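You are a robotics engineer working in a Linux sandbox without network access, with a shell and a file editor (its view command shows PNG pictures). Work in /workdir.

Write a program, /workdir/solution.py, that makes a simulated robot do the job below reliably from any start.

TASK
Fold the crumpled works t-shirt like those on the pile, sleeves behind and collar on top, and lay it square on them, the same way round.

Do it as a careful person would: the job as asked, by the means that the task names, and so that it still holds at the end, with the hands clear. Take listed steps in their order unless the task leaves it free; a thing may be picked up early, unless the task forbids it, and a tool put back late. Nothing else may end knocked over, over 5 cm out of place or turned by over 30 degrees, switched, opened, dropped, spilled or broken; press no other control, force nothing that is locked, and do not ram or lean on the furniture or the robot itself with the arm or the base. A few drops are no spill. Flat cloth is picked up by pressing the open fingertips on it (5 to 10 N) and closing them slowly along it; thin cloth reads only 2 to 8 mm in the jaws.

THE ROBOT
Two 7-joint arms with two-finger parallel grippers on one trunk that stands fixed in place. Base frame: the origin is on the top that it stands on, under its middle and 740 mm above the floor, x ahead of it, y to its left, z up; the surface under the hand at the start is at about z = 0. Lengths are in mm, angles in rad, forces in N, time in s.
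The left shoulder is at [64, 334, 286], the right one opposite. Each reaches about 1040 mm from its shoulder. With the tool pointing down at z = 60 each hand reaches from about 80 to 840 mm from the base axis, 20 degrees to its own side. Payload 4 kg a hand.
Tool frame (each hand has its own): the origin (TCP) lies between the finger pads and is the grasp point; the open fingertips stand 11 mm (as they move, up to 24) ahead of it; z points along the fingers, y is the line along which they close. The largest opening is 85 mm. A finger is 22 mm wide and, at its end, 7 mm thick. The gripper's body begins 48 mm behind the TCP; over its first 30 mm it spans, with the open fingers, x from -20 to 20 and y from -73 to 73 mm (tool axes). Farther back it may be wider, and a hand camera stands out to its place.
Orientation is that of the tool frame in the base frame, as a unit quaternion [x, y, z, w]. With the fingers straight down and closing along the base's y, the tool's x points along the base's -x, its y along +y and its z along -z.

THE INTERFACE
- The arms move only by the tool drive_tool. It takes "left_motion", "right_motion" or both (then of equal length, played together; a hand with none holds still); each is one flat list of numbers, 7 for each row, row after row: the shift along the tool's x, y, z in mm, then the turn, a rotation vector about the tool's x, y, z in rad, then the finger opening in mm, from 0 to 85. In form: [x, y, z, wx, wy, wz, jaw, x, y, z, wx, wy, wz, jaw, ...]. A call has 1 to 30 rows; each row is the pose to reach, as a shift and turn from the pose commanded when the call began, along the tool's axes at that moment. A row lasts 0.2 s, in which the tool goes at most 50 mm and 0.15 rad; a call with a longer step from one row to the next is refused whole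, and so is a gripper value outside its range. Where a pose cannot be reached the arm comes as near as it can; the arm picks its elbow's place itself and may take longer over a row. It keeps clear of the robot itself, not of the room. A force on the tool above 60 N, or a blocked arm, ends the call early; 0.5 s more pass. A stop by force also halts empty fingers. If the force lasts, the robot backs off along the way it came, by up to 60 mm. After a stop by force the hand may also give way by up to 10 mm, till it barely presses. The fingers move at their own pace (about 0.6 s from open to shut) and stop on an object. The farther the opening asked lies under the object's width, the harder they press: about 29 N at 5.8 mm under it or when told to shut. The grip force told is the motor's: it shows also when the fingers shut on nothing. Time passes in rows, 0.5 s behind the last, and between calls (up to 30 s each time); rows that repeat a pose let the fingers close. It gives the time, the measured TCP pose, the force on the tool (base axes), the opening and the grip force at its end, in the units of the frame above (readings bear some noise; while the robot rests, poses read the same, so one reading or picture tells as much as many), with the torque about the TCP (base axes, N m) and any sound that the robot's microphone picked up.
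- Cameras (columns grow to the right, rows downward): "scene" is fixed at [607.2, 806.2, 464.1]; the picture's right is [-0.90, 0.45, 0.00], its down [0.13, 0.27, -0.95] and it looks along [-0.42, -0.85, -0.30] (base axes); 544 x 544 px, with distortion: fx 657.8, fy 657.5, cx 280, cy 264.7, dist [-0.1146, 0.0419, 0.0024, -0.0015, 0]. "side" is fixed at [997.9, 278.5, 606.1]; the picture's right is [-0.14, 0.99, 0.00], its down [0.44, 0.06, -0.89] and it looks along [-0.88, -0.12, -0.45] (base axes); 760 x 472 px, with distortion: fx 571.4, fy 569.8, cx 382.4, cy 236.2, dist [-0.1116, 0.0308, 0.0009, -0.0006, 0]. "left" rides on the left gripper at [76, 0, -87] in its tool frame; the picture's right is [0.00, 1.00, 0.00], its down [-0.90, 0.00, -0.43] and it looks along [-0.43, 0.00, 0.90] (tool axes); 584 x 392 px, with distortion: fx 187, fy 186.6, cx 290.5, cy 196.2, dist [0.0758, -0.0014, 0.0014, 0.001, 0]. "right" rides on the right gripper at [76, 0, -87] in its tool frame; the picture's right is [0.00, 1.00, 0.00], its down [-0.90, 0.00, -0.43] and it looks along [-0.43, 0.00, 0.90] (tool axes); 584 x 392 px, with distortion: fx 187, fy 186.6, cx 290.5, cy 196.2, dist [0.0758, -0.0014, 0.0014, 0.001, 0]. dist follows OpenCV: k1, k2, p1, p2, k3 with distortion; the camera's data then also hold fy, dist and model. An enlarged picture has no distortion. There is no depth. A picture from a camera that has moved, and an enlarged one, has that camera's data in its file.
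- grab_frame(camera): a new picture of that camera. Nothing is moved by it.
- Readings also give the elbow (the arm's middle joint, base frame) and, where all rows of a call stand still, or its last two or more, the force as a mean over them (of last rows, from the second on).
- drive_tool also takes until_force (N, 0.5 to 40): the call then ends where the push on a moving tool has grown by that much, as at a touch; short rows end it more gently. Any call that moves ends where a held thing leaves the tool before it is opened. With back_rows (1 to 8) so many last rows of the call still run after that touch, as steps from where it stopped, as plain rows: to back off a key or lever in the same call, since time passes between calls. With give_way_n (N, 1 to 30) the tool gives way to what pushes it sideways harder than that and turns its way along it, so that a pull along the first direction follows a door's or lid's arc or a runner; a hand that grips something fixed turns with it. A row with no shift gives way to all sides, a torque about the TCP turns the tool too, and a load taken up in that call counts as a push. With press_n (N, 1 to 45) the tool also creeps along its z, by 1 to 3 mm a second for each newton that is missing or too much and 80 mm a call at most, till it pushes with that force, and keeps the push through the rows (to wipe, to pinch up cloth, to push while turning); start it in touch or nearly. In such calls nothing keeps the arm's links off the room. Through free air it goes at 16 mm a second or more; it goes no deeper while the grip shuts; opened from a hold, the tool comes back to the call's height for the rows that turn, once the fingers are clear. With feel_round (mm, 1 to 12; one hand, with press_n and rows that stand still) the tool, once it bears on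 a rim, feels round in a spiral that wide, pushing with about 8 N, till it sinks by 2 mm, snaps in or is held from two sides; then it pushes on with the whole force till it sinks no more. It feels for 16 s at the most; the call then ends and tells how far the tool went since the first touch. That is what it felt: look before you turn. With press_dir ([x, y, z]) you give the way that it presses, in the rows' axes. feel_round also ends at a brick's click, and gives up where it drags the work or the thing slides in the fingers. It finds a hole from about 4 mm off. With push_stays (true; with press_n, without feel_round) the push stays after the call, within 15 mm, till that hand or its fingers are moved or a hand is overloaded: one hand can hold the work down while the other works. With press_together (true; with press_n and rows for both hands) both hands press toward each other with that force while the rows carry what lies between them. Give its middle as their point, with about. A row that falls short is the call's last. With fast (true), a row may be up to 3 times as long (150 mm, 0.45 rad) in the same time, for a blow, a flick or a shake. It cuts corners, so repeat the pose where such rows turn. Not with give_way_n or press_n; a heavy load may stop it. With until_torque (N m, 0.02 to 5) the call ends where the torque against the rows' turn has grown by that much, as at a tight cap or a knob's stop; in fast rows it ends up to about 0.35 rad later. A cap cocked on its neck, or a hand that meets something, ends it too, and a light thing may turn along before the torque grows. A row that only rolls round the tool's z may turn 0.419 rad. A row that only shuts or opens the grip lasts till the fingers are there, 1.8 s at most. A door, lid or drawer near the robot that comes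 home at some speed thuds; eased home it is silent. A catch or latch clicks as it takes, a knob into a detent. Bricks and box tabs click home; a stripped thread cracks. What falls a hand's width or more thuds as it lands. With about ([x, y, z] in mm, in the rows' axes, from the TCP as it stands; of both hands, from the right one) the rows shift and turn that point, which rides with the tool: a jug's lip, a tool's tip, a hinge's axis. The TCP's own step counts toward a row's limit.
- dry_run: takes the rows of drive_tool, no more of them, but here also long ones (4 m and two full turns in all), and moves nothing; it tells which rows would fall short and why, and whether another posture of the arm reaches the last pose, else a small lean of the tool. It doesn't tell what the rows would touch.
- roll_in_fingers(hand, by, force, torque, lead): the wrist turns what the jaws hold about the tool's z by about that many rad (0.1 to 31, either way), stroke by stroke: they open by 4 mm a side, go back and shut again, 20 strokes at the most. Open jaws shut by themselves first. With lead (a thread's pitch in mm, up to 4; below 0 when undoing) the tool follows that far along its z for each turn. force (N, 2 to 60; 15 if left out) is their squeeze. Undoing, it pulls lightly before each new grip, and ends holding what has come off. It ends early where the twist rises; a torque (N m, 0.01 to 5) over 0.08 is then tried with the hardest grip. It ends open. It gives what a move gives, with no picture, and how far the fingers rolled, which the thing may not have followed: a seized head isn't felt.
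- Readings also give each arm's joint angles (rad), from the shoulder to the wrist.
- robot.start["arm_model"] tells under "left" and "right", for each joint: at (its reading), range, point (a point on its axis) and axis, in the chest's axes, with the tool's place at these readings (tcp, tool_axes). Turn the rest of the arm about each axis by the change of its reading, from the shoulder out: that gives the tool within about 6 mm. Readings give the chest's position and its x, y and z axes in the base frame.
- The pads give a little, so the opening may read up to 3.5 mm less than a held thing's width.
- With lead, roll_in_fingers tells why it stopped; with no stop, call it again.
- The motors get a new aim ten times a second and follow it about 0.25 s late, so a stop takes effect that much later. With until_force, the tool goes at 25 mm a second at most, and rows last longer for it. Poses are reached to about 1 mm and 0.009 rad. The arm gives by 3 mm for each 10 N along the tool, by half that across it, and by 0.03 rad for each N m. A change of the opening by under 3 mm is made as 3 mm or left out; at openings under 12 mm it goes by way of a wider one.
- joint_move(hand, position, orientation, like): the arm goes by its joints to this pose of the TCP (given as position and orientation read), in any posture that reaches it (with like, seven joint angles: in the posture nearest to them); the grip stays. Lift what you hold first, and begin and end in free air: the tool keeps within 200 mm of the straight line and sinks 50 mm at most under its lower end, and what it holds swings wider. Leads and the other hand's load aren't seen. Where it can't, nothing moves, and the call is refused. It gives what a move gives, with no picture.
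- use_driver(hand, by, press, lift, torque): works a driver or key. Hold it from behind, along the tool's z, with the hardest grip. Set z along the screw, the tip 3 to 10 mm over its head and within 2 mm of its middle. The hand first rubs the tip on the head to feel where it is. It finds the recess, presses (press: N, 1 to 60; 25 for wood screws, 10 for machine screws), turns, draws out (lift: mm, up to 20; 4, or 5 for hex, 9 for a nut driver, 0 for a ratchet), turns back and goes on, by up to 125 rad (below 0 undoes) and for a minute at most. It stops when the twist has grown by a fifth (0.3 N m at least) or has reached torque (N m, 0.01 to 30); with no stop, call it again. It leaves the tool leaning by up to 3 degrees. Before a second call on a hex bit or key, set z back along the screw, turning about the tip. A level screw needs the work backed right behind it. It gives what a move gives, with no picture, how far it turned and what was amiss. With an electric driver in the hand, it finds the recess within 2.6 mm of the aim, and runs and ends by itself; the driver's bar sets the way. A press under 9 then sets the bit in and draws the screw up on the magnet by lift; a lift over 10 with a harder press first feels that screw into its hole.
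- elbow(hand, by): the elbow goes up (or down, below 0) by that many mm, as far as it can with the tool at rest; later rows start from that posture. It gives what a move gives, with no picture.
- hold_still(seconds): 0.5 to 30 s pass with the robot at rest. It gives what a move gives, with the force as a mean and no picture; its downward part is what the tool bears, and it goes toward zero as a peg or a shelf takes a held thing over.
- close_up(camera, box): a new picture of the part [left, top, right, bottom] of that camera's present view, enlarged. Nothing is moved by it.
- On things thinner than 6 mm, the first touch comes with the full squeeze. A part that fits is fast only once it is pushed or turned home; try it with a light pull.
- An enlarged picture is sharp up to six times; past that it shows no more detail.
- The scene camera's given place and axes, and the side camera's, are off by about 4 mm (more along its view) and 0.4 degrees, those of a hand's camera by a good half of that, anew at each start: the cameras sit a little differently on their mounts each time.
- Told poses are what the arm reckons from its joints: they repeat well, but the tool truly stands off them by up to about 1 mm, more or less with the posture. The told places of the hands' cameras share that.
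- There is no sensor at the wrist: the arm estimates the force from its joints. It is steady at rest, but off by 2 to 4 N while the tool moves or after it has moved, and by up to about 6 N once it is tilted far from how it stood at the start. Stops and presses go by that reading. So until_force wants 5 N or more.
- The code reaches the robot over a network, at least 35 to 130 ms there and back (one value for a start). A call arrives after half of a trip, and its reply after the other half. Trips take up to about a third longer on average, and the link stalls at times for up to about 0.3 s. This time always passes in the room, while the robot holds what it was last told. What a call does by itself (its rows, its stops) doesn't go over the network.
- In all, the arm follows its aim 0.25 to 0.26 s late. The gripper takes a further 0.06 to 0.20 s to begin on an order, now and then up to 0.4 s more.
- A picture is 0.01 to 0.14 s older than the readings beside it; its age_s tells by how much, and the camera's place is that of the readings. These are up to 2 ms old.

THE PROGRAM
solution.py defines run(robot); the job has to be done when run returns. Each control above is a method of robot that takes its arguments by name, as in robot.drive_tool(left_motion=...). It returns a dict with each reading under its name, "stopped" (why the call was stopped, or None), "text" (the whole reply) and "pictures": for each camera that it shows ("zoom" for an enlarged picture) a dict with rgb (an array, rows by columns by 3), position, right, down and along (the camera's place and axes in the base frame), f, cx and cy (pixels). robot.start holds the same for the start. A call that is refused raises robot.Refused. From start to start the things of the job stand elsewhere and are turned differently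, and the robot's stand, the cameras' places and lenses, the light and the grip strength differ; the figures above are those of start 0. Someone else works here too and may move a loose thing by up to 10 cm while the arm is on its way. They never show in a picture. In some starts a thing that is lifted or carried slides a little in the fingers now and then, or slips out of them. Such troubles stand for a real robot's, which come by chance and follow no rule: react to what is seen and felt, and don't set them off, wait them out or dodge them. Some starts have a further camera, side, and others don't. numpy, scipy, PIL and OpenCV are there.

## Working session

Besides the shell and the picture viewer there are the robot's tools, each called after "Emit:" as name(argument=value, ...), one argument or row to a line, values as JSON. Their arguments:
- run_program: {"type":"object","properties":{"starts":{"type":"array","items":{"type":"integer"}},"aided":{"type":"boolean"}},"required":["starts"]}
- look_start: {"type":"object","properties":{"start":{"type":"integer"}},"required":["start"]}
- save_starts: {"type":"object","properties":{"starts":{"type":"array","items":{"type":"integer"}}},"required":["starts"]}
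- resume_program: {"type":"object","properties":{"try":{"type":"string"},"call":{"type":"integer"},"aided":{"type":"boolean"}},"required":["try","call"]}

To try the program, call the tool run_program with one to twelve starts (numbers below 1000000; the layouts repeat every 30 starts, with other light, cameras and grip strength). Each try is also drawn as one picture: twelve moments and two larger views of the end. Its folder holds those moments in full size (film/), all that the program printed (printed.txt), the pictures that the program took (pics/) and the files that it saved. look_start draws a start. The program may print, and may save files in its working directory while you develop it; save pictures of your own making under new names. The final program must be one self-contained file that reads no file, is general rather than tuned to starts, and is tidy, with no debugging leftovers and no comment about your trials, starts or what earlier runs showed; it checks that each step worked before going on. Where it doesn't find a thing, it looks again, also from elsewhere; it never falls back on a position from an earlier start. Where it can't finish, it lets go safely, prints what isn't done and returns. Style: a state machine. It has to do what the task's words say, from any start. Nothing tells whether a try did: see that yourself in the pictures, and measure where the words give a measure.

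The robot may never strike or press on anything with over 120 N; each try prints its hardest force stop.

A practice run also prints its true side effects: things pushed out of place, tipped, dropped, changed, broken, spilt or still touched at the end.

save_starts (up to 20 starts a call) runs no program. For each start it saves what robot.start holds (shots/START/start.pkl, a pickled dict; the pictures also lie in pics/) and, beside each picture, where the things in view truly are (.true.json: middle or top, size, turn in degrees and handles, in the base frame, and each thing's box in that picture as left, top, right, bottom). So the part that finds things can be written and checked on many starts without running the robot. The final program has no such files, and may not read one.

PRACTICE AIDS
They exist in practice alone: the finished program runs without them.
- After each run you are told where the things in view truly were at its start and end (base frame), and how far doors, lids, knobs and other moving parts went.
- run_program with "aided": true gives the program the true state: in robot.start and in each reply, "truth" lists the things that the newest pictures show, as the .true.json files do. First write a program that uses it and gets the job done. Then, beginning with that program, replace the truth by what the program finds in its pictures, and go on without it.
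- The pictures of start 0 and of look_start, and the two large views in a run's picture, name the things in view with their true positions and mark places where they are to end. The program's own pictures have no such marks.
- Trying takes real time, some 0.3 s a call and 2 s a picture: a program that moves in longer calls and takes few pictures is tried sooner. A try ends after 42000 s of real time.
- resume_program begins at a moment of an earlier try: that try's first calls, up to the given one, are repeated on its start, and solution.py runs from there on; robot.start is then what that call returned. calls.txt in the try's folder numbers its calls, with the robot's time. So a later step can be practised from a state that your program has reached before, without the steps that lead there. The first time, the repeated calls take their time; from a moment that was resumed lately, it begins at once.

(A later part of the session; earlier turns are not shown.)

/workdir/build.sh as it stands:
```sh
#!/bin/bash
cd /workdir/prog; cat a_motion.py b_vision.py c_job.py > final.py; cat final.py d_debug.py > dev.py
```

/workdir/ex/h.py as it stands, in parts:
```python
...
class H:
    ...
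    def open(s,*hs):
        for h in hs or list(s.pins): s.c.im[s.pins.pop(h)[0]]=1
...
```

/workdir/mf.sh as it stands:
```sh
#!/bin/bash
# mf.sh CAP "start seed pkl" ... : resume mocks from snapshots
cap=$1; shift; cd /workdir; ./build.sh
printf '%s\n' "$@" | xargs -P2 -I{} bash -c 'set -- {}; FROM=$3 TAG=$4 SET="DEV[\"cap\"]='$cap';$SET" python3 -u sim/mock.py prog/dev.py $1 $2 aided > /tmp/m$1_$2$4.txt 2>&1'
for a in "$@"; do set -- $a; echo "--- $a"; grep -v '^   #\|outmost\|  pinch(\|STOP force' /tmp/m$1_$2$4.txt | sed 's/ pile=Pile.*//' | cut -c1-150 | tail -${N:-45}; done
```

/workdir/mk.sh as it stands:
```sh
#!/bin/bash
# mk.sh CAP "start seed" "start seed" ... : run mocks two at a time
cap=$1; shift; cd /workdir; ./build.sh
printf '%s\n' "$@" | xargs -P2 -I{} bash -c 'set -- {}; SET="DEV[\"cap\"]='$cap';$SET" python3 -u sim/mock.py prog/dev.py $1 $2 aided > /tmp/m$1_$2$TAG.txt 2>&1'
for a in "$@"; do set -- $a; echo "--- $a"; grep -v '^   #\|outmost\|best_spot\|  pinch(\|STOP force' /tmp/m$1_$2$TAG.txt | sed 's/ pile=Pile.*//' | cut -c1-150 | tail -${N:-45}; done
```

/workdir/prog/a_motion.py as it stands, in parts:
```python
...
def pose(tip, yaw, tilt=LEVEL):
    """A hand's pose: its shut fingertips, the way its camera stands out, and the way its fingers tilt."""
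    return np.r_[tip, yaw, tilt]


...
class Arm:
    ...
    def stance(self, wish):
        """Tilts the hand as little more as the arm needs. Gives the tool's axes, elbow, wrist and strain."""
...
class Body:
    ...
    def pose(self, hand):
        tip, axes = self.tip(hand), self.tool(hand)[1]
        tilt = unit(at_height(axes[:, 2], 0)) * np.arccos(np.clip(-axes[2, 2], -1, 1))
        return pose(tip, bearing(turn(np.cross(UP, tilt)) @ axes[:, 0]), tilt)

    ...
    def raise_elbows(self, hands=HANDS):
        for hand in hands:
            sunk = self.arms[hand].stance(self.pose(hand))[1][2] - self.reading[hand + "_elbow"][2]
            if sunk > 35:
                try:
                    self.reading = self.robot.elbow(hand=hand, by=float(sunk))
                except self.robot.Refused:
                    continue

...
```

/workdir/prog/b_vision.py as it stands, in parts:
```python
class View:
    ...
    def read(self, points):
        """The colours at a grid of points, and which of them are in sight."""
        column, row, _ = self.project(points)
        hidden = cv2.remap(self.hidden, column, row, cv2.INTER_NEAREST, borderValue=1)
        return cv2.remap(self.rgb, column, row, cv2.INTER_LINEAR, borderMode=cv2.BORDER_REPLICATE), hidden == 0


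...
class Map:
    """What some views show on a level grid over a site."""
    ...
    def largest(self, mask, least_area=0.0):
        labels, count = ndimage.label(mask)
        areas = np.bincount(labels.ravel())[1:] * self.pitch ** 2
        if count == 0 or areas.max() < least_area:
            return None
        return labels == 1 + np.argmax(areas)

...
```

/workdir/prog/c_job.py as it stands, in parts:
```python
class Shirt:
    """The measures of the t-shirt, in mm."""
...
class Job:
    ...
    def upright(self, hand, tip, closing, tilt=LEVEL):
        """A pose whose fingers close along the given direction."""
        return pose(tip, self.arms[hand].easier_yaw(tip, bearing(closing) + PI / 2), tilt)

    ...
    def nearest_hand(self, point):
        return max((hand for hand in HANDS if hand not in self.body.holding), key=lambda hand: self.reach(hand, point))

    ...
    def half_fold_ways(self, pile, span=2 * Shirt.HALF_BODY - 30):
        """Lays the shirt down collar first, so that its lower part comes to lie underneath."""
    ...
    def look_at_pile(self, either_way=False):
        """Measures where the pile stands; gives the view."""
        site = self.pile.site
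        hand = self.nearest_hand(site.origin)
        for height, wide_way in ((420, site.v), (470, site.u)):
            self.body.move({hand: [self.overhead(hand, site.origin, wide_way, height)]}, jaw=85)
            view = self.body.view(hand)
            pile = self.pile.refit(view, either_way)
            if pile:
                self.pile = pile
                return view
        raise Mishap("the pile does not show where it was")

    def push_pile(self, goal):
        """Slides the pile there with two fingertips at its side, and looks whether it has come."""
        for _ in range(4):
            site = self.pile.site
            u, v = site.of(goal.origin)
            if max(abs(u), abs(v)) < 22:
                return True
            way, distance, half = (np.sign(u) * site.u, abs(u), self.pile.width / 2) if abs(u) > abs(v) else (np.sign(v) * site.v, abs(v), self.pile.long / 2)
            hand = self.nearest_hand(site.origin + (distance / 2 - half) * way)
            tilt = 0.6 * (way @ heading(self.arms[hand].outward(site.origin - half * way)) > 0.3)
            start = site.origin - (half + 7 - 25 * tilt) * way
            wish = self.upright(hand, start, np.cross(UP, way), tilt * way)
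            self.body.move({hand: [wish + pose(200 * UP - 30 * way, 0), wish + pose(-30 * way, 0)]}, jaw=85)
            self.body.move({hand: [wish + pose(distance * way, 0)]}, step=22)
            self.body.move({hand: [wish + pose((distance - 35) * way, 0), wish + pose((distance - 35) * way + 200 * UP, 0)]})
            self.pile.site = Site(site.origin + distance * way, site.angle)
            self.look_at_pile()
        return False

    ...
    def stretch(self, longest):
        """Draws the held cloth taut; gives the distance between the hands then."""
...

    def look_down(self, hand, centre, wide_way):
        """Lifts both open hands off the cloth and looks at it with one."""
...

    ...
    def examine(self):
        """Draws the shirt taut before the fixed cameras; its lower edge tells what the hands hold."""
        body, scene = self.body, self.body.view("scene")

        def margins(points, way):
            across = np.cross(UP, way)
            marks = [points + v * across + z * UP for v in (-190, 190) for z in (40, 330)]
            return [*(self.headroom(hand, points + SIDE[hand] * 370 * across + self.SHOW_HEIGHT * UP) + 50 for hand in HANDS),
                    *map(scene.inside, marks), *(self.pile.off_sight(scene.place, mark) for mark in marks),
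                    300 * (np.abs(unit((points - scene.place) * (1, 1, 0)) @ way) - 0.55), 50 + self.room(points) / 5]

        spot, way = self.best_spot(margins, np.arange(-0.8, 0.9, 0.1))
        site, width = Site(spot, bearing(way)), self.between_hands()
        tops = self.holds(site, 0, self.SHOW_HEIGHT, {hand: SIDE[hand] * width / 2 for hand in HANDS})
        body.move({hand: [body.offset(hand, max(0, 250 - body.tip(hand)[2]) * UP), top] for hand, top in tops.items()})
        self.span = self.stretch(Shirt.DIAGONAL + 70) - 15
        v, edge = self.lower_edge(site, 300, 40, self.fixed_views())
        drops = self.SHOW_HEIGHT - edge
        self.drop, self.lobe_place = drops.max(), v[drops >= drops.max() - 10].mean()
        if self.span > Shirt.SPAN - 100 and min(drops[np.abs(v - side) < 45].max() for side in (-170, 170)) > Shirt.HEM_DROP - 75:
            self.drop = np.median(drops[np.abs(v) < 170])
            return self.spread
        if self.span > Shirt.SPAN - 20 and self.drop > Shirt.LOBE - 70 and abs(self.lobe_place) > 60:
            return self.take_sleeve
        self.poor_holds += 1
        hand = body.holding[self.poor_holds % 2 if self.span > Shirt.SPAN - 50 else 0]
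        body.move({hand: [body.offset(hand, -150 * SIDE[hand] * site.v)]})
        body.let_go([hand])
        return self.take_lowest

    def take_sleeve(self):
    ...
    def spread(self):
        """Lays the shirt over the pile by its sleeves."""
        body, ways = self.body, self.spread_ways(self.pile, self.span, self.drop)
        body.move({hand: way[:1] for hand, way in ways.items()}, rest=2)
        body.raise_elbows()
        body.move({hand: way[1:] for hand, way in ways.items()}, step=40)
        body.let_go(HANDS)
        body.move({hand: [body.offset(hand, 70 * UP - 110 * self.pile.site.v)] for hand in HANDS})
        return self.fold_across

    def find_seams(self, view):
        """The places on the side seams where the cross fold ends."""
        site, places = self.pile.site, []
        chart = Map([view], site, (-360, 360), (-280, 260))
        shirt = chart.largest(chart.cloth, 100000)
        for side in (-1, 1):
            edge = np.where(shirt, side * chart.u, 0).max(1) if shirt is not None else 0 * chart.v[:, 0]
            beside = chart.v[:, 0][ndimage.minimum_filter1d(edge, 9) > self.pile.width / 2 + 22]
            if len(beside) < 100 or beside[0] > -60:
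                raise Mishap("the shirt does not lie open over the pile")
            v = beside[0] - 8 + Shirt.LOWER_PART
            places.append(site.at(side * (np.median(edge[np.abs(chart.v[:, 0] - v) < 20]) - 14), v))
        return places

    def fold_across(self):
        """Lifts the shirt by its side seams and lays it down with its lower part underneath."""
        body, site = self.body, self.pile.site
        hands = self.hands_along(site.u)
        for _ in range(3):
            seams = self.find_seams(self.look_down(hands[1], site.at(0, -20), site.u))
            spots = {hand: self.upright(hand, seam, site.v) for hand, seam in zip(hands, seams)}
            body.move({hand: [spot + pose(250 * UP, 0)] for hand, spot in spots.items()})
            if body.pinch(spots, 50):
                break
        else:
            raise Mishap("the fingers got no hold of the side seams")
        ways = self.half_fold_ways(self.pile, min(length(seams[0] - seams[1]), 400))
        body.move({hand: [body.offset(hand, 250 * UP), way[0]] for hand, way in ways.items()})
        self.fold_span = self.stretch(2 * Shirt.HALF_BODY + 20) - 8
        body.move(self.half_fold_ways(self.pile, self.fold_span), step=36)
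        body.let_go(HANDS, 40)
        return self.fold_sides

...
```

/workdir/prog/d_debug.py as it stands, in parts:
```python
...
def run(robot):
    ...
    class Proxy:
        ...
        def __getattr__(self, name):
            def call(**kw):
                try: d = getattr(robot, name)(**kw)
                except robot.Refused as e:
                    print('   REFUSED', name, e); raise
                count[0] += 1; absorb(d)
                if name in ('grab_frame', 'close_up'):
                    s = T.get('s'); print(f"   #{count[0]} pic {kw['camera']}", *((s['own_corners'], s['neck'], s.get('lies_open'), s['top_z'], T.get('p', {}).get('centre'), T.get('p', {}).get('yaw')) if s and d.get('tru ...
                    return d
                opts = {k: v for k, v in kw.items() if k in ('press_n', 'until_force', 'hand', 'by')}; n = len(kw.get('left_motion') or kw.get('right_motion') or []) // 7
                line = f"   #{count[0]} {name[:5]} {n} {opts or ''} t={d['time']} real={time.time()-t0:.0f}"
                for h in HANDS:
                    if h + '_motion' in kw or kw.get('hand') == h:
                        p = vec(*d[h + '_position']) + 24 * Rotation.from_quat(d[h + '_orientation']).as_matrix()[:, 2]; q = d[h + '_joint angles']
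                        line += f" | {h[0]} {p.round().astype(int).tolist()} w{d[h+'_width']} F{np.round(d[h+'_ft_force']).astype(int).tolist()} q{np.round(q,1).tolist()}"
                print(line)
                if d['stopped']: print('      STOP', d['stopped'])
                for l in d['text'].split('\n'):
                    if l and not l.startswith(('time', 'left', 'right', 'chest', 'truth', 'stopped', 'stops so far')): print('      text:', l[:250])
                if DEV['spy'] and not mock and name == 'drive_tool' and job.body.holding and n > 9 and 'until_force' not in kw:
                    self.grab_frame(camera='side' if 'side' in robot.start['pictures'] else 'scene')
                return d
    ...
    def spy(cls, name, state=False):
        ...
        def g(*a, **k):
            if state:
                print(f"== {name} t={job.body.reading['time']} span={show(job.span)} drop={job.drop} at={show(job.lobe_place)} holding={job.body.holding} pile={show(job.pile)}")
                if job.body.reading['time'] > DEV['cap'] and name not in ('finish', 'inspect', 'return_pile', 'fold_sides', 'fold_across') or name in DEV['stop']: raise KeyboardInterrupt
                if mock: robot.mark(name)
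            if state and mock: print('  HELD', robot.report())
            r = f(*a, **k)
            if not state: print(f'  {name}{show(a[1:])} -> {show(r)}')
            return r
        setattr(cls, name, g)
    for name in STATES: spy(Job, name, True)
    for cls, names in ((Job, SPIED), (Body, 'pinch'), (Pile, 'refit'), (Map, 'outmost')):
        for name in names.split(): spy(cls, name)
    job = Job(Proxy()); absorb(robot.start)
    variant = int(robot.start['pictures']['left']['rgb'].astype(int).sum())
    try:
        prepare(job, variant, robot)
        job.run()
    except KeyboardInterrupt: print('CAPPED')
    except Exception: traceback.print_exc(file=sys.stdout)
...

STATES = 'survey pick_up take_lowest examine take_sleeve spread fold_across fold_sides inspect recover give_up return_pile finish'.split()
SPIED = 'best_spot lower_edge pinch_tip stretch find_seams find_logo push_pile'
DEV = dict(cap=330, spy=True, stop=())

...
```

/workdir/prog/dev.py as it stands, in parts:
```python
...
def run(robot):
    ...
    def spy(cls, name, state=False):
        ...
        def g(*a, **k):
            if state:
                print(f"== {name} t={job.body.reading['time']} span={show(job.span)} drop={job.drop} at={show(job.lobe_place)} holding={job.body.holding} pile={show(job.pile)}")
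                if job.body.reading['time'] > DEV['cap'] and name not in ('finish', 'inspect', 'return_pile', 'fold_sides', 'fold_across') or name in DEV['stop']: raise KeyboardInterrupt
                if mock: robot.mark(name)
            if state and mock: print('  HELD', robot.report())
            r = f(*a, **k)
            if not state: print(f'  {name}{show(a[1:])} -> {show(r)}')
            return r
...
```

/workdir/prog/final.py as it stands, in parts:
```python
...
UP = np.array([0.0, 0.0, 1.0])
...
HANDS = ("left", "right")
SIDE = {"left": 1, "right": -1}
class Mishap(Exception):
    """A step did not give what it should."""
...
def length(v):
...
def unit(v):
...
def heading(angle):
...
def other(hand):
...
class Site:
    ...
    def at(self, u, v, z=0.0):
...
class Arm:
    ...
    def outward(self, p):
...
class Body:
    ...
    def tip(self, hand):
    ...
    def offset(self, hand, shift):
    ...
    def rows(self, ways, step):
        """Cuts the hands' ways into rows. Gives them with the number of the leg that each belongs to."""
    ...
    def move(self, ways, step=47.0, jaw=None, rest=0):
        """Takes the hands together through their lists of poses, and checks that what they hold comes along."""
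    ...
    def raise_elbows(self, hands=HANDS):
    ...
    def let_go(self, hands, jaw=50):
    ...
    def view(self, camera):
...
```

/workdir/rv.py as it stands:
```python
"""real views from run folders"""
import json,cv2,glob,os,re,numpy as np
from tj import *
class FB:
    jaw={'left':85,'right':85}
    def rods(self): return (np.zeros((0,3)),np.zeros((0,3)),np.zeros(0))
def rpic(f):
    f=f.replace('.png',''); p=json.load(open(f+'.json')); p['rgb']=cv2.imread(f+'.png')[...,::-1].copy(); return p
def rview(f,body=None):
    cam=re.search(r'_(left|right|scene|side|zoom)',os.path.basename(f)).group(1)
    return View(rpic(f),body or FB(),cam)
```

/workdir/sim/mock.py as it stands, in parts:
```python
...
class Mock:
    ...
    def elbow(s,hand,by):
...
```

```bash
cd /workdir; python3 - <<'EOF'
p='prog/c_job.py'; s=open(p).read()
s=s.replace('''        self.poor_holds += 1
        hand = body.holding[self.poor_holds % 2 if self.span > Shirt.SPAN - 50 else 0]
        body.move({hand: [body.offset(hand, -150 * SIDE[hand] * site.v)]})
        body.let_go([hand])
        return self.take_lowest
''','''        return self.drop_one_hold

    def drop_one_hold(self):
        """Lets the shirt swing down from one hand, to start over from the other."""
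        body = self.body
        self.poor_holds += 1
        hand = body.holding[self.poor_holds % 2 if self.span > Shirt.SPAN - 50 else 0]
        body.move({hand: [body.offset(hand, 150 * unit(body.tip(other(hand)) - body.tip(hand)))]})
        body.let_go([hand])
        return self.take_lowest
''')
a=s.index("        site, places = self.pile.site, []"); b=s.index("    def fold_across")
s=s[:a]+'''        site = self.pile.site
        chart = Map([view], site, (-360, 360), (-280, 260))
        shirt, v = chart.largest(chart.cloth, 100000), chart.v[:, 0]
        edges = {side: 0 * v if shirt is None else np.where(shirt, side * chart.u, 0).max(1) for side in (-1, 1)}
        beside = [v[ndimage.minimum_filter1d(edge, 9) > self.pile.width / 2 + 22] for edge in edges.values()]
        if any(len(rows) < 100 or rows[0] > -40 for rows in beside):
            raise Mishap("the shirt does not lie open over the pile")
        fold = min(rows[0] for rows in beside) - 8 + Shirt.LOWER_PART
        return [site.at(side * (np.median(edge[np.abs(v - fold) < 20]) - 14), fold) for side, edge in edges.items()]

'''+s[b:]
s=s.replace('''            hand = self.nearest_hand(site.origin + (distance / 2 - half) * way)
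            tilt = 0.6 * (way @ heading(self.arms[hand].outward(site.origin - half * way)) > 0.3)
''','''            tilt = 0.6 * (way @ unit(site.origin) > 0.3)
            hand = self.nearest_hand(site.origin + (distance / 2 - half - 400 * tilt) * way)
''')
open(p,'w').write(s)
p='prog/d_debug.py'; s=open(p).read()
s=s.replace('''            r = f(*a, **k)
''','''            r = f(*a, **k)
            if name == 'examine' and DEV['oracle'] and 's' in T:
                C = np.array(T['s']['own_corners']); tips = [job.body.tip(h) for h in HANDS]; D = np.array([length(C - p) for p in tips]); held = set(D.argmin(1)) if D.min(1).max() < 110 else set()
                drop = tips[0][2] - C[:, 2]; want = job.drop_one_hold
                if held == {2, 3} and drop[:2].min() > 400: want = job.spread
                free = 3 if 2 in held else 2
                if held in ({0, 2}, {1, 3}) and drop[free] > 340: want = job.take_sleeve
                print(f'  ORACLE near {D.round()} drop {drop.round()} vision {r.__name__} truth {want.__name__} span={job.span:.0f} drop={job.drop} at={job.lobe_place:.0f}'.replace('\\n', ''))
                if want.__name__ != r.__name__ and want.__name__ != 'drop_one_hold':
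                    r = want; job.drop = drop[:2].mean() if want.__name__ == 'spread' else drop[free]
                    job.lobe_place = (C[free] - (tips[0] + tips[1]) / 2) @ unit(tips[0] - tips[1])
''').replace("examine take_sleeve","examine drop_one_hold take_sleeve").replace("DEV = dict(cap=330, spy=True, stop=())","DEV = dict(cap=235, spy=True, stop=(), oracle=True)")
s=s.replace("name not in ('finish', 'inspect', 'return_pile', 'fold_sides', 'fold_across')","name in ('pick_up', 'take_lowest', 'take_sleeve', 'drop_one_hold')")
open(p,'w').write(s)
EOF
N=22 ./mk.sh 300 "0 0" "23 1"
```

```text
--- 0 0
!! t=130.4 right vs robot -22
!! t=131.1 left vs robot -35
!! t=131.1 right vs robot -35
!! t=131.4 left vs robot -50
!! t=131.4 right vs robot -50
  stretch(470.0) -> 469.9
== fold_sides t=146.8 span=725.8 drop=520.0 at=0.0 holding=[]
  HELD {}
  find_logo(Map) -> <1061>
== inspect t=172.1 span=725.8 drop=520.0 at=0.0 holding=[]
  HELD {}
  find_logo(Map) -> <1231>
== return_pile t=176.2 span=725.8 drop=520.0 at=0.0 holding=[]
  HELD {}
  refit(View, False) -> None
  refit(View, False) -> None
Set back: the pile does not show where it was
== finish t=189.1 span=725.8 drop=520.0 at=0.0 holding=[]
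  HELD {}
The shirt lies folded on the pile.
bench -223.0 521.0 home Pile([600.   425.72],46.0,290x369,39) station Pile([534.75 358.1 ],46.0,290x369,39)
end t=192 real=309
--- 23 1
== spread t=179.2 span=695.5 drop=490.0 at=-55.0 holding=['left', 'right']
  HELD {'left': [[335, -154]], 'right': [[-335, -156]]}
== fold_across t=189.9 span=695.5 drop=490.0 at=-55.0 holding=[]
  HELD {}
  find_seams(View) -> ([312.45 300.39   0.  ], [562.5  559.37   0.  ])
  stretch(470.0) -> 437.5
== fold_sides t=214.9 span=695.5 drop=490.0 at=-55.0 holding=[]
  HELD {}
  find_logo(Map) -> <1138>
== inspect t=240.2 span=695.5 drop=490.0 at=-55.0 holding=[]
  HELD {}
  find_logo(Map) -> <1242>
== return_pile t=246.4 span=695.5 drop=490.0 at=-55.0 holding=[]
  HELD {}
  refit(View, False) -> None
  refit(View, False) -> None
Set back: the pile does not show where it was
== finish t=258.5 span=695.5 drop=490.0 at=-55.0 holding=[]
  HELD {}
The shirt lies folded on the pile.
bench -223.0 521.0 home Pile([459.18 284.35],46.0,290x369,39) station Pile([532.54 360.33],46.0,290x369,39)
end t=261 real=453
```

```bash
cd /workdir; grep -n '^==\|^!!\|Set back\|ORACLE' /tmp/m0_0.txt | cut -c1-150 | head -60; sed -n '/== spread/,/== fold_sides/p' /tmp/m0_0.txt | grep -v pic | cut -c1-210
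```

```text
1:== survey t=0.0 span=None drop=None at=None holding=[] pile=None
26:== pick_up t=30.6 span=None drop=None at=None holding=[] pile=Pile([600.   425.72],46.0,290x369,39)
43:== take_lowest t=45.0 span=None drop=None at=None holding=['right'] pile=Pile([600.   425.72],46.0,290x369,39)
68:== examine t=76.1 span=None drop=None at=None holding=['right', 'left'] pile=Pile([536.5 359.2],46.0,290x369,39)
79:  ORACLE near [[326.  21. 536. 773.] [596. 784. 719.  29.]] drop [237. -11. 481. -31.] vision take_sleeve truth take_sleeve span=751 drop=500.0 at=
80:== take_sleeve t=83.6 span=751.4 drop=500.0 at=105.0 holding=['right', 'left'] pile=Pile([536.5 359.2],46.0,290x369,39)
95:== examine t=101.6 span=751.4 drop=500.0 at=105.0 holding=['right', 'left'] pile=Pile([536.5 359.2],46.0,290x369,39)
106:  ORACLE near [[777. 526.  28. 734.] [529. 782. 735.  22.]] drop [503. 505.  -3. -11.] vision spread truth spread span=726 drop=520.0 at=0
107:== spread t=110.0 span=725.8 drop=520.0 at=0.0 holding=['right', 'left'] pile=Pile([536.5 359.2],46.0,290x369,39)
113:== fold_across t=121.9 span=725.8 drop=520.0 at=0.0 holding=[] pile=Pile([536.5 359.2],46.0,290x369,39)
118:!! t=130.2 left vs robot -9
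119:!! t=130.2 right vs robot -9
120:!! t=130.4 left vs robot -22
121:!! t=130.4 right vs robot -22
123:!! t=131.1 left vs robot -35
124:!! t=131.1 right vs robot -35
125:!! t=131.4 left vs robot -50
126:!! t=131.4 right vs robot -50
136:== fold_sides t=146.8 span=725.8 drop=520.0 at=0.0 holding=[] pile=Pile([536.5 359.2],46.0,290x369,39)
150:== inspect t=172.1 span=725.8 drop=520.0 at=0.0 holding=[] pile=Pile([536.5 359.2],46.0,290x369,39)
155:== return_pile t=176.2 span=725.8 drop=520.0 at=0.0 holding=[] pile=Pile([536.5 359.2],46.0,290x369,39)
166:Set back: the pile does not show where it was
167:== finish t=189.1 span=725.8 drop=520.0 at=0.0 holding=[] pile=Pile([600.36 425.37],46.0,290x369,39)
== spread t=110.0 span=725.8 drop=520.0 at=0.0 holding=['right', 'left'] pile=Pile([536.5 359.2],46.0,290x369,39)
  HELD {'left': [[346, -155]], 'right': [[-342, -161]]}
   #66 drive 21  t=115.0 real=152 | l [921, 492, 599] w3.9 F[-5, -5, 0] q[0.1, 0.7, 0.9, 0.6, -1.0, 0.8, -0.3] | r [417, -30, 599] w4.2 F[2, 4, 0] q[0.8, 0.2, 0.2, 0.7, -0.1, 1.8, 0.1]
   #67 drive 19  t=119.4 real=159 | l [539, 758, 75] w3.9 F[0, 2, 1] q[-0.1, 1.4, 1.2, 0.6, -0.4, 1.6, -0.1] | r [138, 343, 76] w4.2 F[0, 0, 0] q[1.0, 1.0, -0.3, 1.4, -0.9, 0.7, 0.4]
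   #68 drive 1  t=120.7 real=162 | l [539, 758, 75] w50.0 F[0, 0, 0] q[-0.1, 1.4, 1.2, 0.6, -0.4, 1.6, -0.1] | r [138, 344, 75] w50.0 F[0, 0, 1] q[1.0, 1.0, -0.3, 1.4, -0.9, 0.7, 0.4]
   #69 drive 3  t=121.9 real=165 | l [617, 682, 144] w50.0 F[0, 1, 0] q[-0.0, 1.3, 1.2, 0.5, -0.4, 1.7, -0.3] | r [217, 268, 145] w50.0 F[0, 0, 0] q[0.8, 0.8, -0.3, 1.5, -0.8, 0.9, 0.4]
== fold_across t=121.9 span=725.8 drop=520.0 at=0.0 holding=[] pile=Pile([536.5 359.2],46.0,290x369,39)
  HELD {}
   #70 drive 20  t=126.6 real=167 | l [517, 361, 440] w85.0 F[0, -1, 0] q[0.4, 0.4, 0.9, 0.9, -0.3, 1.9, 1.1] | r [427, -463, 331] w85.0 F[0, 1, 1] q[-0.0, 0.2, 0.4, 1.5, -0.1, 1.5, 0.4]
  find_seams(View) -> ([305.67 295.67   0.  ], [577.86 577.76   0.  ])
!! t=130.2 left vs robot -9
!! t=130.2 right vs robot -9
!! t=130.4 left vs robot -22
!! t=130.4 right vs robot -22
   #72 drive 17  t=130.7 real=167 | l [578, 577, 250] w85.0 F[0, 0, -1] q[0.0, 0.8, 1.1, 1.0, -0.7, 1.6, 0.1] | r [306, 294, 249] w85.0 F[0, 0, -1] q[1.2, 0.9, -0.2, 0.6, 0.1, 1.6, -0.4]
!! t=131.1 left vs robot -35
!! t=131.1 right vs robot -35
!! t=131.4 left vs robot -50
!! t=131.4 right vs robot -50
   #73 drive 6  t=132.5 real=169 | l [578, 578, 11] w50.0 F[-1, -1, 0] q[0.0, 1.1, 1.0, 1.4, -0.9, 1.2, 0.3] | r [305, 297, 11] w50.0 F[0, 0, 0] q[1.1, 1.1, -0.2, 0.8, 0.2, 1.2, -0.5]
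   #74 drive 6 {'press_n': 7} t=134.3 real=173 | l [578, 578, -2] w50.0 F[1, -1, 2] q[0.0, 1.1, 1.0, 1.4, -0.9, 1.1, 0.3] | r [305, 297, -2] w50.0 F[1, 0, 2] q[1.1, 1.2, -0.2, 0.8, 0.2, 1.2, -0.5]
   #75 drive 3 {'press_n': 7} t=136.5 real=178 | l [578, 578, 2] w3.6 F[0, 0, 7] q[0.0, 1.1, 1.0, 1.4, -0.9, 1.1, 0.3] | r [305, 297, 2] w3.6 F[-1, 0, 6] q[1.1, 1.2, -0.2, 0.8, 0.2, 1.2, -0.5]
  pinch({right: [305.67 295.67   0.     7.09   0.     0.     0.  ], left: [577.86 577.76   0.     7.09   0.     0.     0.  ]}, 50) -> True
   #76 drive 11  t=139.3 real=184 | l [478, 529, 416] w3.6 F[0, -1, -1] q[0.1, 0.5, 1.2, 1.0, -0.5, 1.9, 0.0] | r [206, 247, 416] w3.6 F[0, 2, -2] q[1.3, 0.6, -0.2, 0.6, 0.1, 1.7, -0.6]
   #77 drive 2 {'until_force': 6} t=141.5 real=188 | l [504, 557, 416] w3.6 F[-5, -6, 0] q[0.0, 0.6, 1.2, 0.8, -0.6, 2.0, 0.0] | r [178, 218, 416] w3.6 F[4, 5, 0] q[1.3, 0.5, -0.2, 0.8, 0.1, 1.7, -0.6]
  stretch(470.0) -> 469.9
   #78 drive 17  t=145.5 real=197 | l [755, 312, 53] w3.6 F[-4, -2, 1] q[0.3, 1.3, 1.0, 0.6, -0.9, 1.5, -0.5] | r [433, -21, 19] w3.6 F[2, 5, 1] q[0.6, 0.8, -0.1, 1.7, 0.2, 0.7, -0.0]
   #79 drive 1  t=146.8 real=201 | l [755, 312, 53] w40.0 F[0, -1, 2] q[0.3, 1.3, 1.0, 0.6, -0.9, 1.5, -0.5] | r [433, -21, 19] w40.0 F[1, 1, 1] q[0.6, 0.8, -0.1, 1.7, 0.2, 0.7, -0.0]
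== fold_sides t=146.8 span=725.8 drop=520.0 at=0.0 holding=[] pile=Pile([536.5 359.2],46.0,290x369,39)
```

```bash
cd /workdir; ls runs | tr '\n' ' '; for d in runs/007* runs/008* runs/009*; do echo "-- $d"; cat $d/printed.txt $d/log.txt 2>/dev/null | cut -c1-220 | head -24; done
```

```text
002_start1 004_start0 005_start0 005_start1 005_start10 005_start16 005_start17 005_start20 005_start22 005_start25 005_start26 005_start29 005_start3 005_start7 006_start11 006_start12 006_start13 006_start15 006_start18 006_start23 006_start24 006_start26 006_start27 006_start7 006_start8 006_start9 007_start7 008_start8 009_start0 009_start1 009_start10 009_start14 009_start16 009_start2 009_start20 009_start23 009_start26 009_start29 009_start7 009_start9 010_start0 010_start1 010_start14 010_start16 010_start20 010_start23 010_start29 010_start7 010_start9 -- runs/007_start7
cpus 2
[258.1, 484.1, 624.0] [197.0, 387.2, 680.0] 5.8 [-0.349, 0.37, -0.738, 1.501, 0.251, 1.367, 2.735] 0.1, 0.3, 0.1]
right_ft_torque: [-0.06, -0.01, -0.01]
right_width: 85.1
right_grasp_force: 0.2
right_joint angles: [0.068, 0.358, -0.599, 1.463, 0.202, 1.382, 2.466]
right_elbow: [203.8, -326.9, 681.0]
chest position: [0.0, -0.1, 285.8]
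chest axes: [[1.0, 0.0, 0.0], [0.0, 1.0, 0.0], [0.0, 0.0, 1.0]]
[240.0, 463.9, 642.1] 7.7
[187.0, 356.9, 686.1] 10.2 [-0.161, 0.319, -0.45, 1.506, 0.14, 1.347, 2.841]
from 7640 to 7663
-- runs/008_start8
cpus 2
[219.0, 469.0, 649.9] [143.9, 380.2, 694.9] 5.5 [-0.452, 0.248, -0.962, 1.639, 0.206, 1.365, 2.604] orce: [0.0, -0.1, 0.0]
right_ft_torque: [0.0, 0.0, 0.0]
right_width: 85.2
right_grasp_force: 0.0
right_joint angles: [0.171, 0.354, -0.487, 1.4, 0.164, 1.429, 2.485]
right_elbow: [201.9, -312.0, 682.1]
chest position: [0.1, -0.1, 285.8]
chest axes: [[1.0, 0.0, 0.0], [0.0, 1.0, 0.0], [0.0, 0.0, 1.0]]
[207.0, 459.0, 657.8] 7.3
[148.9, 389.1, 693.1] 9.0 [-0.503, 0.271, -1.042, 1.637, 0.237, 1.372, 2.571]
from 7713 to 7732
-- runs/009_start0
== survey t=0.0 span=None drop=None at=None holding=[] pile=None
Traceback (most recent call last):
  File "solution.py", line 1047, in run
    job.run()
    ~~~~~~~^^
  File "solution.py", line 516, in run
    state = state()
  File "solution.py", line 1034, in g
    if mock: robot.mark(name)
             ~~~~~~~~~~^^^^^^
TypeError: Robot.__getattr__.<locals>.call() takes 0 positional arguments but 1 was given
-- runs/009_start1
== survey t=0.0 span=None drop=None at=None holding=[] pile=None
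Traceback (most recent call last):
  File "solution.py", line 1047, in run
    job.run()
    ~~~~~~~^^
  File "solution.py", line 516, in run
    state = state()
  File "solution.py", line 1034, in g
    if mock: robot.mark(name)
             ~~~~~~~~~~^^^^^^
TypeError: Robot.__getattr__.<locals>.call() takes 0 positional arguments but 1 was given
-- runs/009_start10
== survey t=0.0 span=None drop=None at=None holding=[] pile=None
Traceback (most recent call last):
  File "solution.py", line 1047, in run
    job.run()
    ~~~~~~~^^
  File "solution.py", line 516, in run
    state = state()
  File "solution.py", line 1034, in g
    if mock: robot.mark(name)
             ~~~~~~~~~~^^^^^^
TypeError: Robot.__getattr__.<locals>.call() takes 0 positional arguments but 1 was given
-- runs/009_start14
== survey t=0.0 span=None drop=None at=None holding=[] pile=None
Traceback (most recent call last):
  File "solution.py", line 1047, in run
    job.run()
    ~~~~~~~^^
  File "solution.py", line 516, in run
    state = state()
  File "solution.py", line 1034, in g
    if mock: robot.mark(name)
             ~~~~~~~~~~^^^^^^
TypeError: Robot.__getattr__.<locals>.call() takes 0 positional arguments but 1 was given
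-- runs/009_start16
== survey t=0.0 span=None drop=None at=None holding=[] pile=None
Traceback (most recent call last):
  File "solution.py", line 1047, in run
    job.run()
    ~~~~~~~^^
  File "solution.py", line 516, in run
    state = state()
  File "solution.py", line 1034, in g
    if mock: robot.mark(name)
             ~~~~~~~~~~^^^^^^
TypeError: Robot.__getattr__.<locals>.call() takes 0 positional arguments but 1 was given
-- runs/009_start2
== survey t=0.0 span=None drop=None at=None holding=[] pile=None
Traceback (most recent call last):
  File "solution.py", line 1047, in run
    job.run()
    ~~~~~~~^^
  File "solution.py", line 516, in run
    state = state()
  File "solution.py", line 1034, in g
    if mock: robot.mark(name)
             ~~~~~~~~~~^^^^^^
TypeError: Robot.__getattr__.<locals>.call() takes 0 positional arguments but 1 was given
-- runs/009_start20
== survey t=0.0 span=None drop=None at=None holding=[] pile=None
Traceback (most recent call last):
  File "solution.py", line 1047, in run
    job.run()
    ~~~~~~~^^
  File "solution.py", line 516, in run
    state = state()
  File "solution.py", line 1034, in g
    if mock: robot.mark(name)
             ~~~~~~~~~~^^^^^^
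TypeError: Robot.__getattr__.<locals>.call() takes 0 positional arguments but 1 was given
-- runs/009_start23
== survey t=0.0 span=None drop=None at=None holding=[] pile=None
Traceback (most recent call last):
  File "solution.py", line 1047, in run
    job.run()
    ~~~~~~~^^
  File "solution.py", line 516, in run
    state = state()
  File "solution.py", line 1034, in g
    if mock: robot.mark(name)
             ~~~~~~~~~~^^^^^^
TypeError: Robot.__getattr__.<locals>.call() takes 0 positional arguments but 1 was given
-- runs/009_start26
== survey t=0.0 span=None drop=None at=None holding=[] pile=None
Traceback (most recent call last):
  File "solution.py", line 1047, in run
    job.run()
    ~~~~~~~^^
  File "solution.py", line 516, in run
    state = state()
  File "solution.py", line 1034, in g
    if mock: robot.mark(name)
             ~~~~~~~~~~^^^^^^
TypeError: Robot.__getattr__.<locals>.call() takes 0 positional arguments but 1 was given
-- runs/009_start29
== survey t=0.0 span=None drop=None at=None holding=[] pile=None
Traceback (most recent call last):
  File "solution.py", line 1047, in run
    job.run()
    ~~~~~~~^^
  File "solution.py", line 516, in run
    state = state()
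  File "solution.py", line 1034, in g
    if mock: robot.mark(name)
             ~~~~~~~~~~^^^^^^
TypeError: Robot.__getattr__.<locals>.call() takes 0 positional arguments but 1 was given
-- runs/009_start7
== survey t=0.0 span=None drop=None at=None holding=[] pile=None
Traceback (most recent call last):
  File "solution.py", line 1047, in run
    job.run()
    ~~~~~~~^^
  File "solution.py", line 516, in run
    state = state()
  File "solution.py", line 1034, in g
    if mock: robot.mark(name)
             ~~~~~~~~~~^^^^^^
TypeError: Robot.__getattr__.<locals>.call() takes 0 positional arguments but 1 was given
-- runs/009_start9
== survey t=0.0 span=None drop=None at=None holding=[] pile=None
Traceback (most recent call last):
  File "solution.py", line 1047, in run
    job.run()
    ~~~~~~~^^
  File "solution.py", line 516, in run
    state = state()
  File "solution.py", line 1034, in g
    if mock: robot.mark(name)
             ~~~~~~~~~~^^^^^^
TypeError: Robot.__getattr__.<locals>.call() takes 0 positional arguments but 1 was given
```

```bash
cd /workdir; python3 - <<'EOF'
p='prog/a_motion.py'; s=open(p).read()
s=s.replace('''            sunk = self.arms[hand].stance(self.pose(hand))[1][2] - self.reading[hand + "_elbow"][2]
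            if sunk > 35:
                try:
                    self.reading = self.robot.elbow(hand=hand, by=float(sunk))''','''            astray = self.arms[hand].stance(self.pose(hand))[1] - self.reading[hand + "_elbow"]
            if length(astray) > 80:
                try:
                    self.reading = self.robot.elbow(hand=hand, by=float(max(astray[2], 0) + 15))''')
open(p,'w').write(s)
p='prog/d_debug.py'; s=open(p).read()
s=s.replace('''q{np.round(q,1).tolist()}"''','''q{np.round(q,1).tolist()}"
                        if name == 'elbow': line += f" elbow {d[h + '_elbow']} ideal {job.arms[h].stance(job.body.pose(h))[1].round()}"''')
open(p,'w').write(s)
EOF
N=0 ./mk.sh 300 "0 0" "8 2" >/dev/null; for f in 0_0 8_2; do grep '^==\|^!!\|Set back\|ORACLE\|elbow' /tmp/m$f.txt | sed 's/ span=.*pile=.*//; s/real=.*elbow/elbow/' | cut -c1-170; done
```

```text
== survey t=0.0
== pick_up t=31.0
== take_lowest t=45.4
== examine t=76.6
  ORACLE near [[430.  19. 530. 816.] [588. 809. 722.  28.]] drop [300.  12. 462. -30.] vision take_sleeve truth take_sleeve span=795 drop=460.0 at=130
== take_sleeve t=85.2
== examine t=102.9
  ORACLE near [[783. 539.  26. 731.] [530. 784. 736.  22.]] drop [506. 517. -26. -10.] vision spread truth spread span=722 drop=530.0 at=-5
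== spread t=110.8
   #67 elbow 0 {'hand': 'left', 'by': 46.33411152135193} t=118.1 elbow [320.0, 355.0, 616.0] ideal [314. 378. 618.]
== fold_across t=125.3
!! t=134.7 left vs robot -3
!! t=134.7 right vs robot -3
== fold_sides t=150.2
== inspect t=175.4
   #92 elbow 0 {'hand': 'left', 'by': 44.46351305401117} t=181.6 elbow [201.0, 321.0, 682.0] ideal [201. 333. 682.]
== return_pile t=181.6
Set back: the pile does not show where it was
== finish t=194.5
== pick_up t=30.5
== take_lowest t=44.7
== examine t=63.4
  ORACLE near [[388.  10. 477. 788.] [623. 813. 741.  28.]] drop [287.  -5. 428. -20.] vision take_sleeve truth take_sleeve span=795 drop=410.0 at=110
== take_sleeve t=71.5
== examine t=89.1
  ORACLE near [[748. 489.  15. 737.] [544. 767. 761.  16.]] drop [505. 468.   6.  -9.] vision spread truth spread span=732 drop=500.0 at=125
== spread t=97.2
== fold_across t=109.5
!! t=117.9 left vs robot -1
!! t=117.9 right vs robot -1
!! t=118.6 left vs robot -14
!! t=118.6 right vs robot -14
!! t=118.8 left vs robot -26
!! t=118.8 right vs robot -26
!! t=119.0 left vs robot -40
!! t=119.0 right vs robot -40
== fold_sides t=134.4
== inspect t=159.9
== return_pile t=164.0
== finish t=164.0
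```

```bash
cd /workdir; python3 - <<'EOF'
p='prog/c_job.py'; s=open(p).read()
s=s.replace('''        body.move({hand: [body.offset(hand, 70 * UP - 110 * self.pile.site.v)] for hand in HANDS})
        return self.fold_across''','''        return self.fold_across''')
s=s.replace("def find_seams(self, view):","def find_seams(self, views):").replace("chart = Map([view], site, (-360, 360), (-280, 260))","chart = Map(views, site, (-360, 360), (-280, 260))")
s=s.replace('''            seams = self.find_seams(self.look_down(hands[1], site.at(0, -20), site.u))
            spots = {hand: self.upright(hand, seam, site.v) for hand, seam in zip(hands, seams)}
            body.move({hand: [spot + pose(250 * UP, 0)] for hand, spot in spots.items()})
''','''            body.move({hand: [body.offset(hand, 70 * UP - 110 * site.v), self.upright(hand, site.at(u, -10, 290), site.v)]
                       for hand, u in zip(hands, (-230, 150))}, jaw=85)
            body.raise_elbows()
            seams = self.find_seams([body.view(hand) for hand in hands])
            spots = {hand: self.upright(hand, seam, site.v) for hand, seam in zip(hands, seams)}
''')
s=s.replace("        self.fold_span = self.stretch(2 * Shirt.HALF_BODY + 20) - 8\n        body.move(self.half_fold_ways(self.pile, self.fold_span), step=36)","        body.move(self.half_fold_ways(self.pile, self.stretch(2 * Shirt.HALF_BODY + 20) - 8), step=36)")
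open(p,'w').write(s)
EOF
ls /tmp/mock/8_2/*.pkl; N=0 ./mf.sh 300 "8 2 $(ls /tmp/mock/8_2/s*_spread.pkl | tail -1) b" "0 0 $(ls /tmp/mock/0_0/s*_spread.pkl | tail -1) b" >/dev/null; for f in 0_0b 8_2b; do grep '^==\|^!!\|Set back\|ORACLE\|elbow\|find_' /tmp/m$f.txt | sed 's/ span=.*pile=.*//; s/real=.*elbow/elbow/' | cut -c1-170; done; sed -n '/== spread/,/== insp/p' /tmp/m8_2b.txt | grep '#.*drive' | sed 's/ w[0-9.]* F\[[-0-9, ]*\]//g'| cut -c1-170
```

```text
/tmp/mock/8_2/m.pkl
/tmp/mock/8_2/s01_survey.pkl
/tmp/mock/8_2/s02_pick_up.pkl
/tmp/mock/8_2/s03_take_lowest.pkl
/tmp/mock/8_2/s04_examine.pkl
/tmp/mock/8_2/s05_take_sleeve.pkl
/tmp/mock/8_2/s06_examine.pkl
/tmp/mock/8_2/s07_spread.pkl
/tmp/mock/8_2/s08_fold_across.pkl
/tmp/mock/8_2/s09_fold_sides.pkl
/tmp/mock/8_2/s10_inspect.pkl
/tmp/mock/8_2/s11_return_pile.pkl
/tmp/mock/8_2/s12_finish.pkl
== spread t=111.0
   #2 elbow 0 {'hand': 'left', 'by': 46.594801666494504} t=118.1 elbow [320.0, 356.0, 616.0] ideal [313. 378. 619.]
== fold_across t=124.0
  find_seams((View, View)) -> ([291.28 309.56   0.  ], [563.47 591.65   0.  ])
== fold_sides t=143.4
  find_logo(Map) -> <1031>
== inspect t=168.7
  find_logo(Map) -> <1253>
== return_pile t=172.7
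Set back: the pile does not show where it was
== finish t=185.6
== spread t=97.5
== fold_across t=108.3
   #5 elbow 0 {'hand': 'left', 'by': 42.71041071388288} t=112.9 elbow [340.0, 376.0, 597.0] ideal [337. 390. 597.]
  find_seams((View, View)) -> ([337.76 294.85   0.  ], [605.09 570.52   0.  ])
== fold_sides t=129.8
  find_logo(Map) -> <1077>
== inspect t=155.1
  find_logo(Map) -> <1260>
== return_pile t=159.1
== finish t=159.1
   #1 drive 21  t=102.3 real=9 | l [916, 492, 579] q[0.1, 0.7, 0.9, 0.6, -0.9, 0.8, -0.3] | r [405, -33, 578] q[0.9, 0.2, 0.3, 0.7, -0.1, 1.8, 0.1]
   #2 drive 20  t=106.9 real=17 | l [516, 741, 75] q[-0.0, 1.4, 1.1, 0.9, -0.3, 1.4, -0.1] | r [145, 358, 75] q[1.0, 1.0, -0.1, 1.3, -0.9, 0.8, 0.4]
   #3 drive 1  t=108.3 real=19 | l [516, 741, 75] q[-0.0, 1.4, 1.1, 0.9, -0.3, 1.4, -0.1] | r [145, 359, 75] q[1.0, 1.0, -0.2, 1.3, -0.9, 0.8, 0.4]
   #4 drive 9  t=110.7 real=24 | l [642, 457, 290] q[0.1, 0.8, 0.9, 0.8, -0.6, 1.8, -0.3] | r [377, 184, 290] q[1.1, 0.8, 0.3, 0.7, -0.2, 1.7, -0.1]
   #8 drive 8  t=115.4 real=26 | l [605, 571, 11] q[-0.3, 1.0, 0.2, 1.3, -0.2, 0.9, -0.3] | r [338, 295, 11] q[1.2, 1.2, 0.3, 0.7, -0.3, 1.2, -0.2]
   #9 drive 6 {'press_n': 7} t=117.2 real=31 | l [605, 571, -2] q[-0.3, 1.0, 0.2, 1.3, -0.2, 0.9, -0.3] | r [338, 295, -2] q[1.2, 1.2, 0.3, 0.8, -0.3, 1.2, -0.2]
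   #10 drive 3 {'press_n': 7} t=119.3 real=35 | l [605, 571, 2] q[-0.3, 1.0, 0.2, 1.3, -0.2, 0.9, -0.3] | r [338, 295, 2] q[1.2, 1.2, 0.3, 0.8, -0.3, 1.2, -0.2]
   #11 drive 11  t=122.2 real=38 | l [470, 523, 415] q[-0.3, 0.4, 0.2, 1.0, -0.1, 1.8, -0.3] | r [203, 247, 415] q[1.4, 0.6, 0.3, 0.6, -0.2, 1.7, -0.4]
   #12 drive 3 {'until_force': 6} t=124.5 real=43 | l [499, 554, 416] q[-0.4, 0.5, 0.2, 0.8, -0.1, 1.8, -0.3] | r [173, 216, 416] q[1.5, 0.5, 0.3, 0.8, -0.2, 1.7, -0.5]
   #13 drive 17  t=128.5 real=53 | l [748, 307, 50] q[0.1, 1.1, 0.2, 0.7, -0.2, 1.3, -0.8] | r [425, -24, 18] q[0.9, 0.7, 0.2, 1.7, -0.3, 0.7, 0.3]
   #14 drive 1  t=129.8 real=57 | l [748, 307, 49] q[0.1, 1.1, 0.2, 0.7, -0.2, 1.3, -0.8] | r [426, -24, 18] q[0.9, 0.7, 0.2, 1.7, -0.3, 0.7, 0.3]
   #15 drive 16  t=133.6 real=59 | l [414, 212, 440] q[0.2, 0.2, -0.2, 1.2, 0.0, 1.8, 0.4] | r [426, -463, 330] q[0.3, 0.2, 0.8, 1.5, -0.2, 1.5, 0.5]
   #17 drive 12  t=136.8 real=60 | l [308, 223, 251] q[0.2, -0.0, -0.2, 2.0, -0.0, 1.2, 0.4] | r [486, 50, 251] q[1.0, 0.7, 0.6, 1.0, -0.4, 1.5, -1.3]
   #18 drive 6  t=138.6 real=62 | l [309, 222, 10] q[0.3, 0.5, -0.1, 2.4, 0.2, 0.2, 0.2] | r [486, 52, 10] q[1.0, 0.9, 0.5, 1.4, -0.5, 1.0, -1.1]
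   #19 drive 6 {'press_n': 7} t=140.4 real=67 | l [309, 222, -2] q[0.4, 0.6, -0.1, 2.4, 0.2, 0.2, 0.2] | r [486, 52, -2] q[1.0, 1.0, 0.5, 1.4, -0.5, 0.9, -1.1]
   #20 drive 3 {'press_n': 7} t=142.6 real=73 | l [309, 222, 2] q[0.3, 0.6, -0.1, 2.4, 0.2, 0.2, 0.2] | r [486, 52, 2] q[1.0, 1.0, 0.5, 1.4, -0.5, 0.9, -1.1]
   #21 drive 17  t=146.6 real=82 | l [392, 344, 581] q[-0.0, -0.1, 0.0, 1.0, -0.0, 1.8, 0.8] | r [571, 170, 581] q[1.0, 0.5, 0.7, 0.6, -0.5, 1.3, -1.4]
   #22 drive 27  t=152.7 real=97 | l [374, 324, 64] q[0.6, 0.5, 0.1, 2.4, 1.1, 0.5, -0.8] | r [553, 150, 64] q[0.8, 0.8, 0.1, 1.7, -0.8, 0.1, -0.8]
   #23 drive 1  t=153.8 real=101 | l [374, 324, 64] q[0.6, 0.5, 0.1, 2.4, 1.1, 0.5, -0.8] | r [553, 150, 64] q[0.8, 0.8, 0.1, 1.7, -0.8, 0.1, -0.8]
   #24 drive 3  t=155.1 real=104 | l [361, 304, 107] q[0.6, 0.3, -0.0, 2.4, 0.9, 0.7, -0.6] | r [533, 130, 105] q[0.9, 0.7, 0.2, 1.7, -0.8, 0.2, -0.8]
```

```bash
cd /workdir; python3 - <<'EOF'
p='prog/d_debug.py'; s=open(p).read()
s=s.replace("cap=235","cap=190")
s=s.replace("or name in DEV['stop']: raise","or name in DEV['stop'] or name == 'return_pile' and job.body.reading['time'] > DEV['cap'] + 70: raise")
s=s.replace("            if not state: print(f'  {name}","            if name in ('find_seams', 'find_logo') and not mock: print('  TRUTH', T)\n            if not state: print(f'  {name}")
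open(p,'w').write(s)
EOF
./build.sh; cp prog/dev.py solution.py; python3 -c "import ast;ast.parse(open('solution.py').read())"
```

```text
(no output)
```

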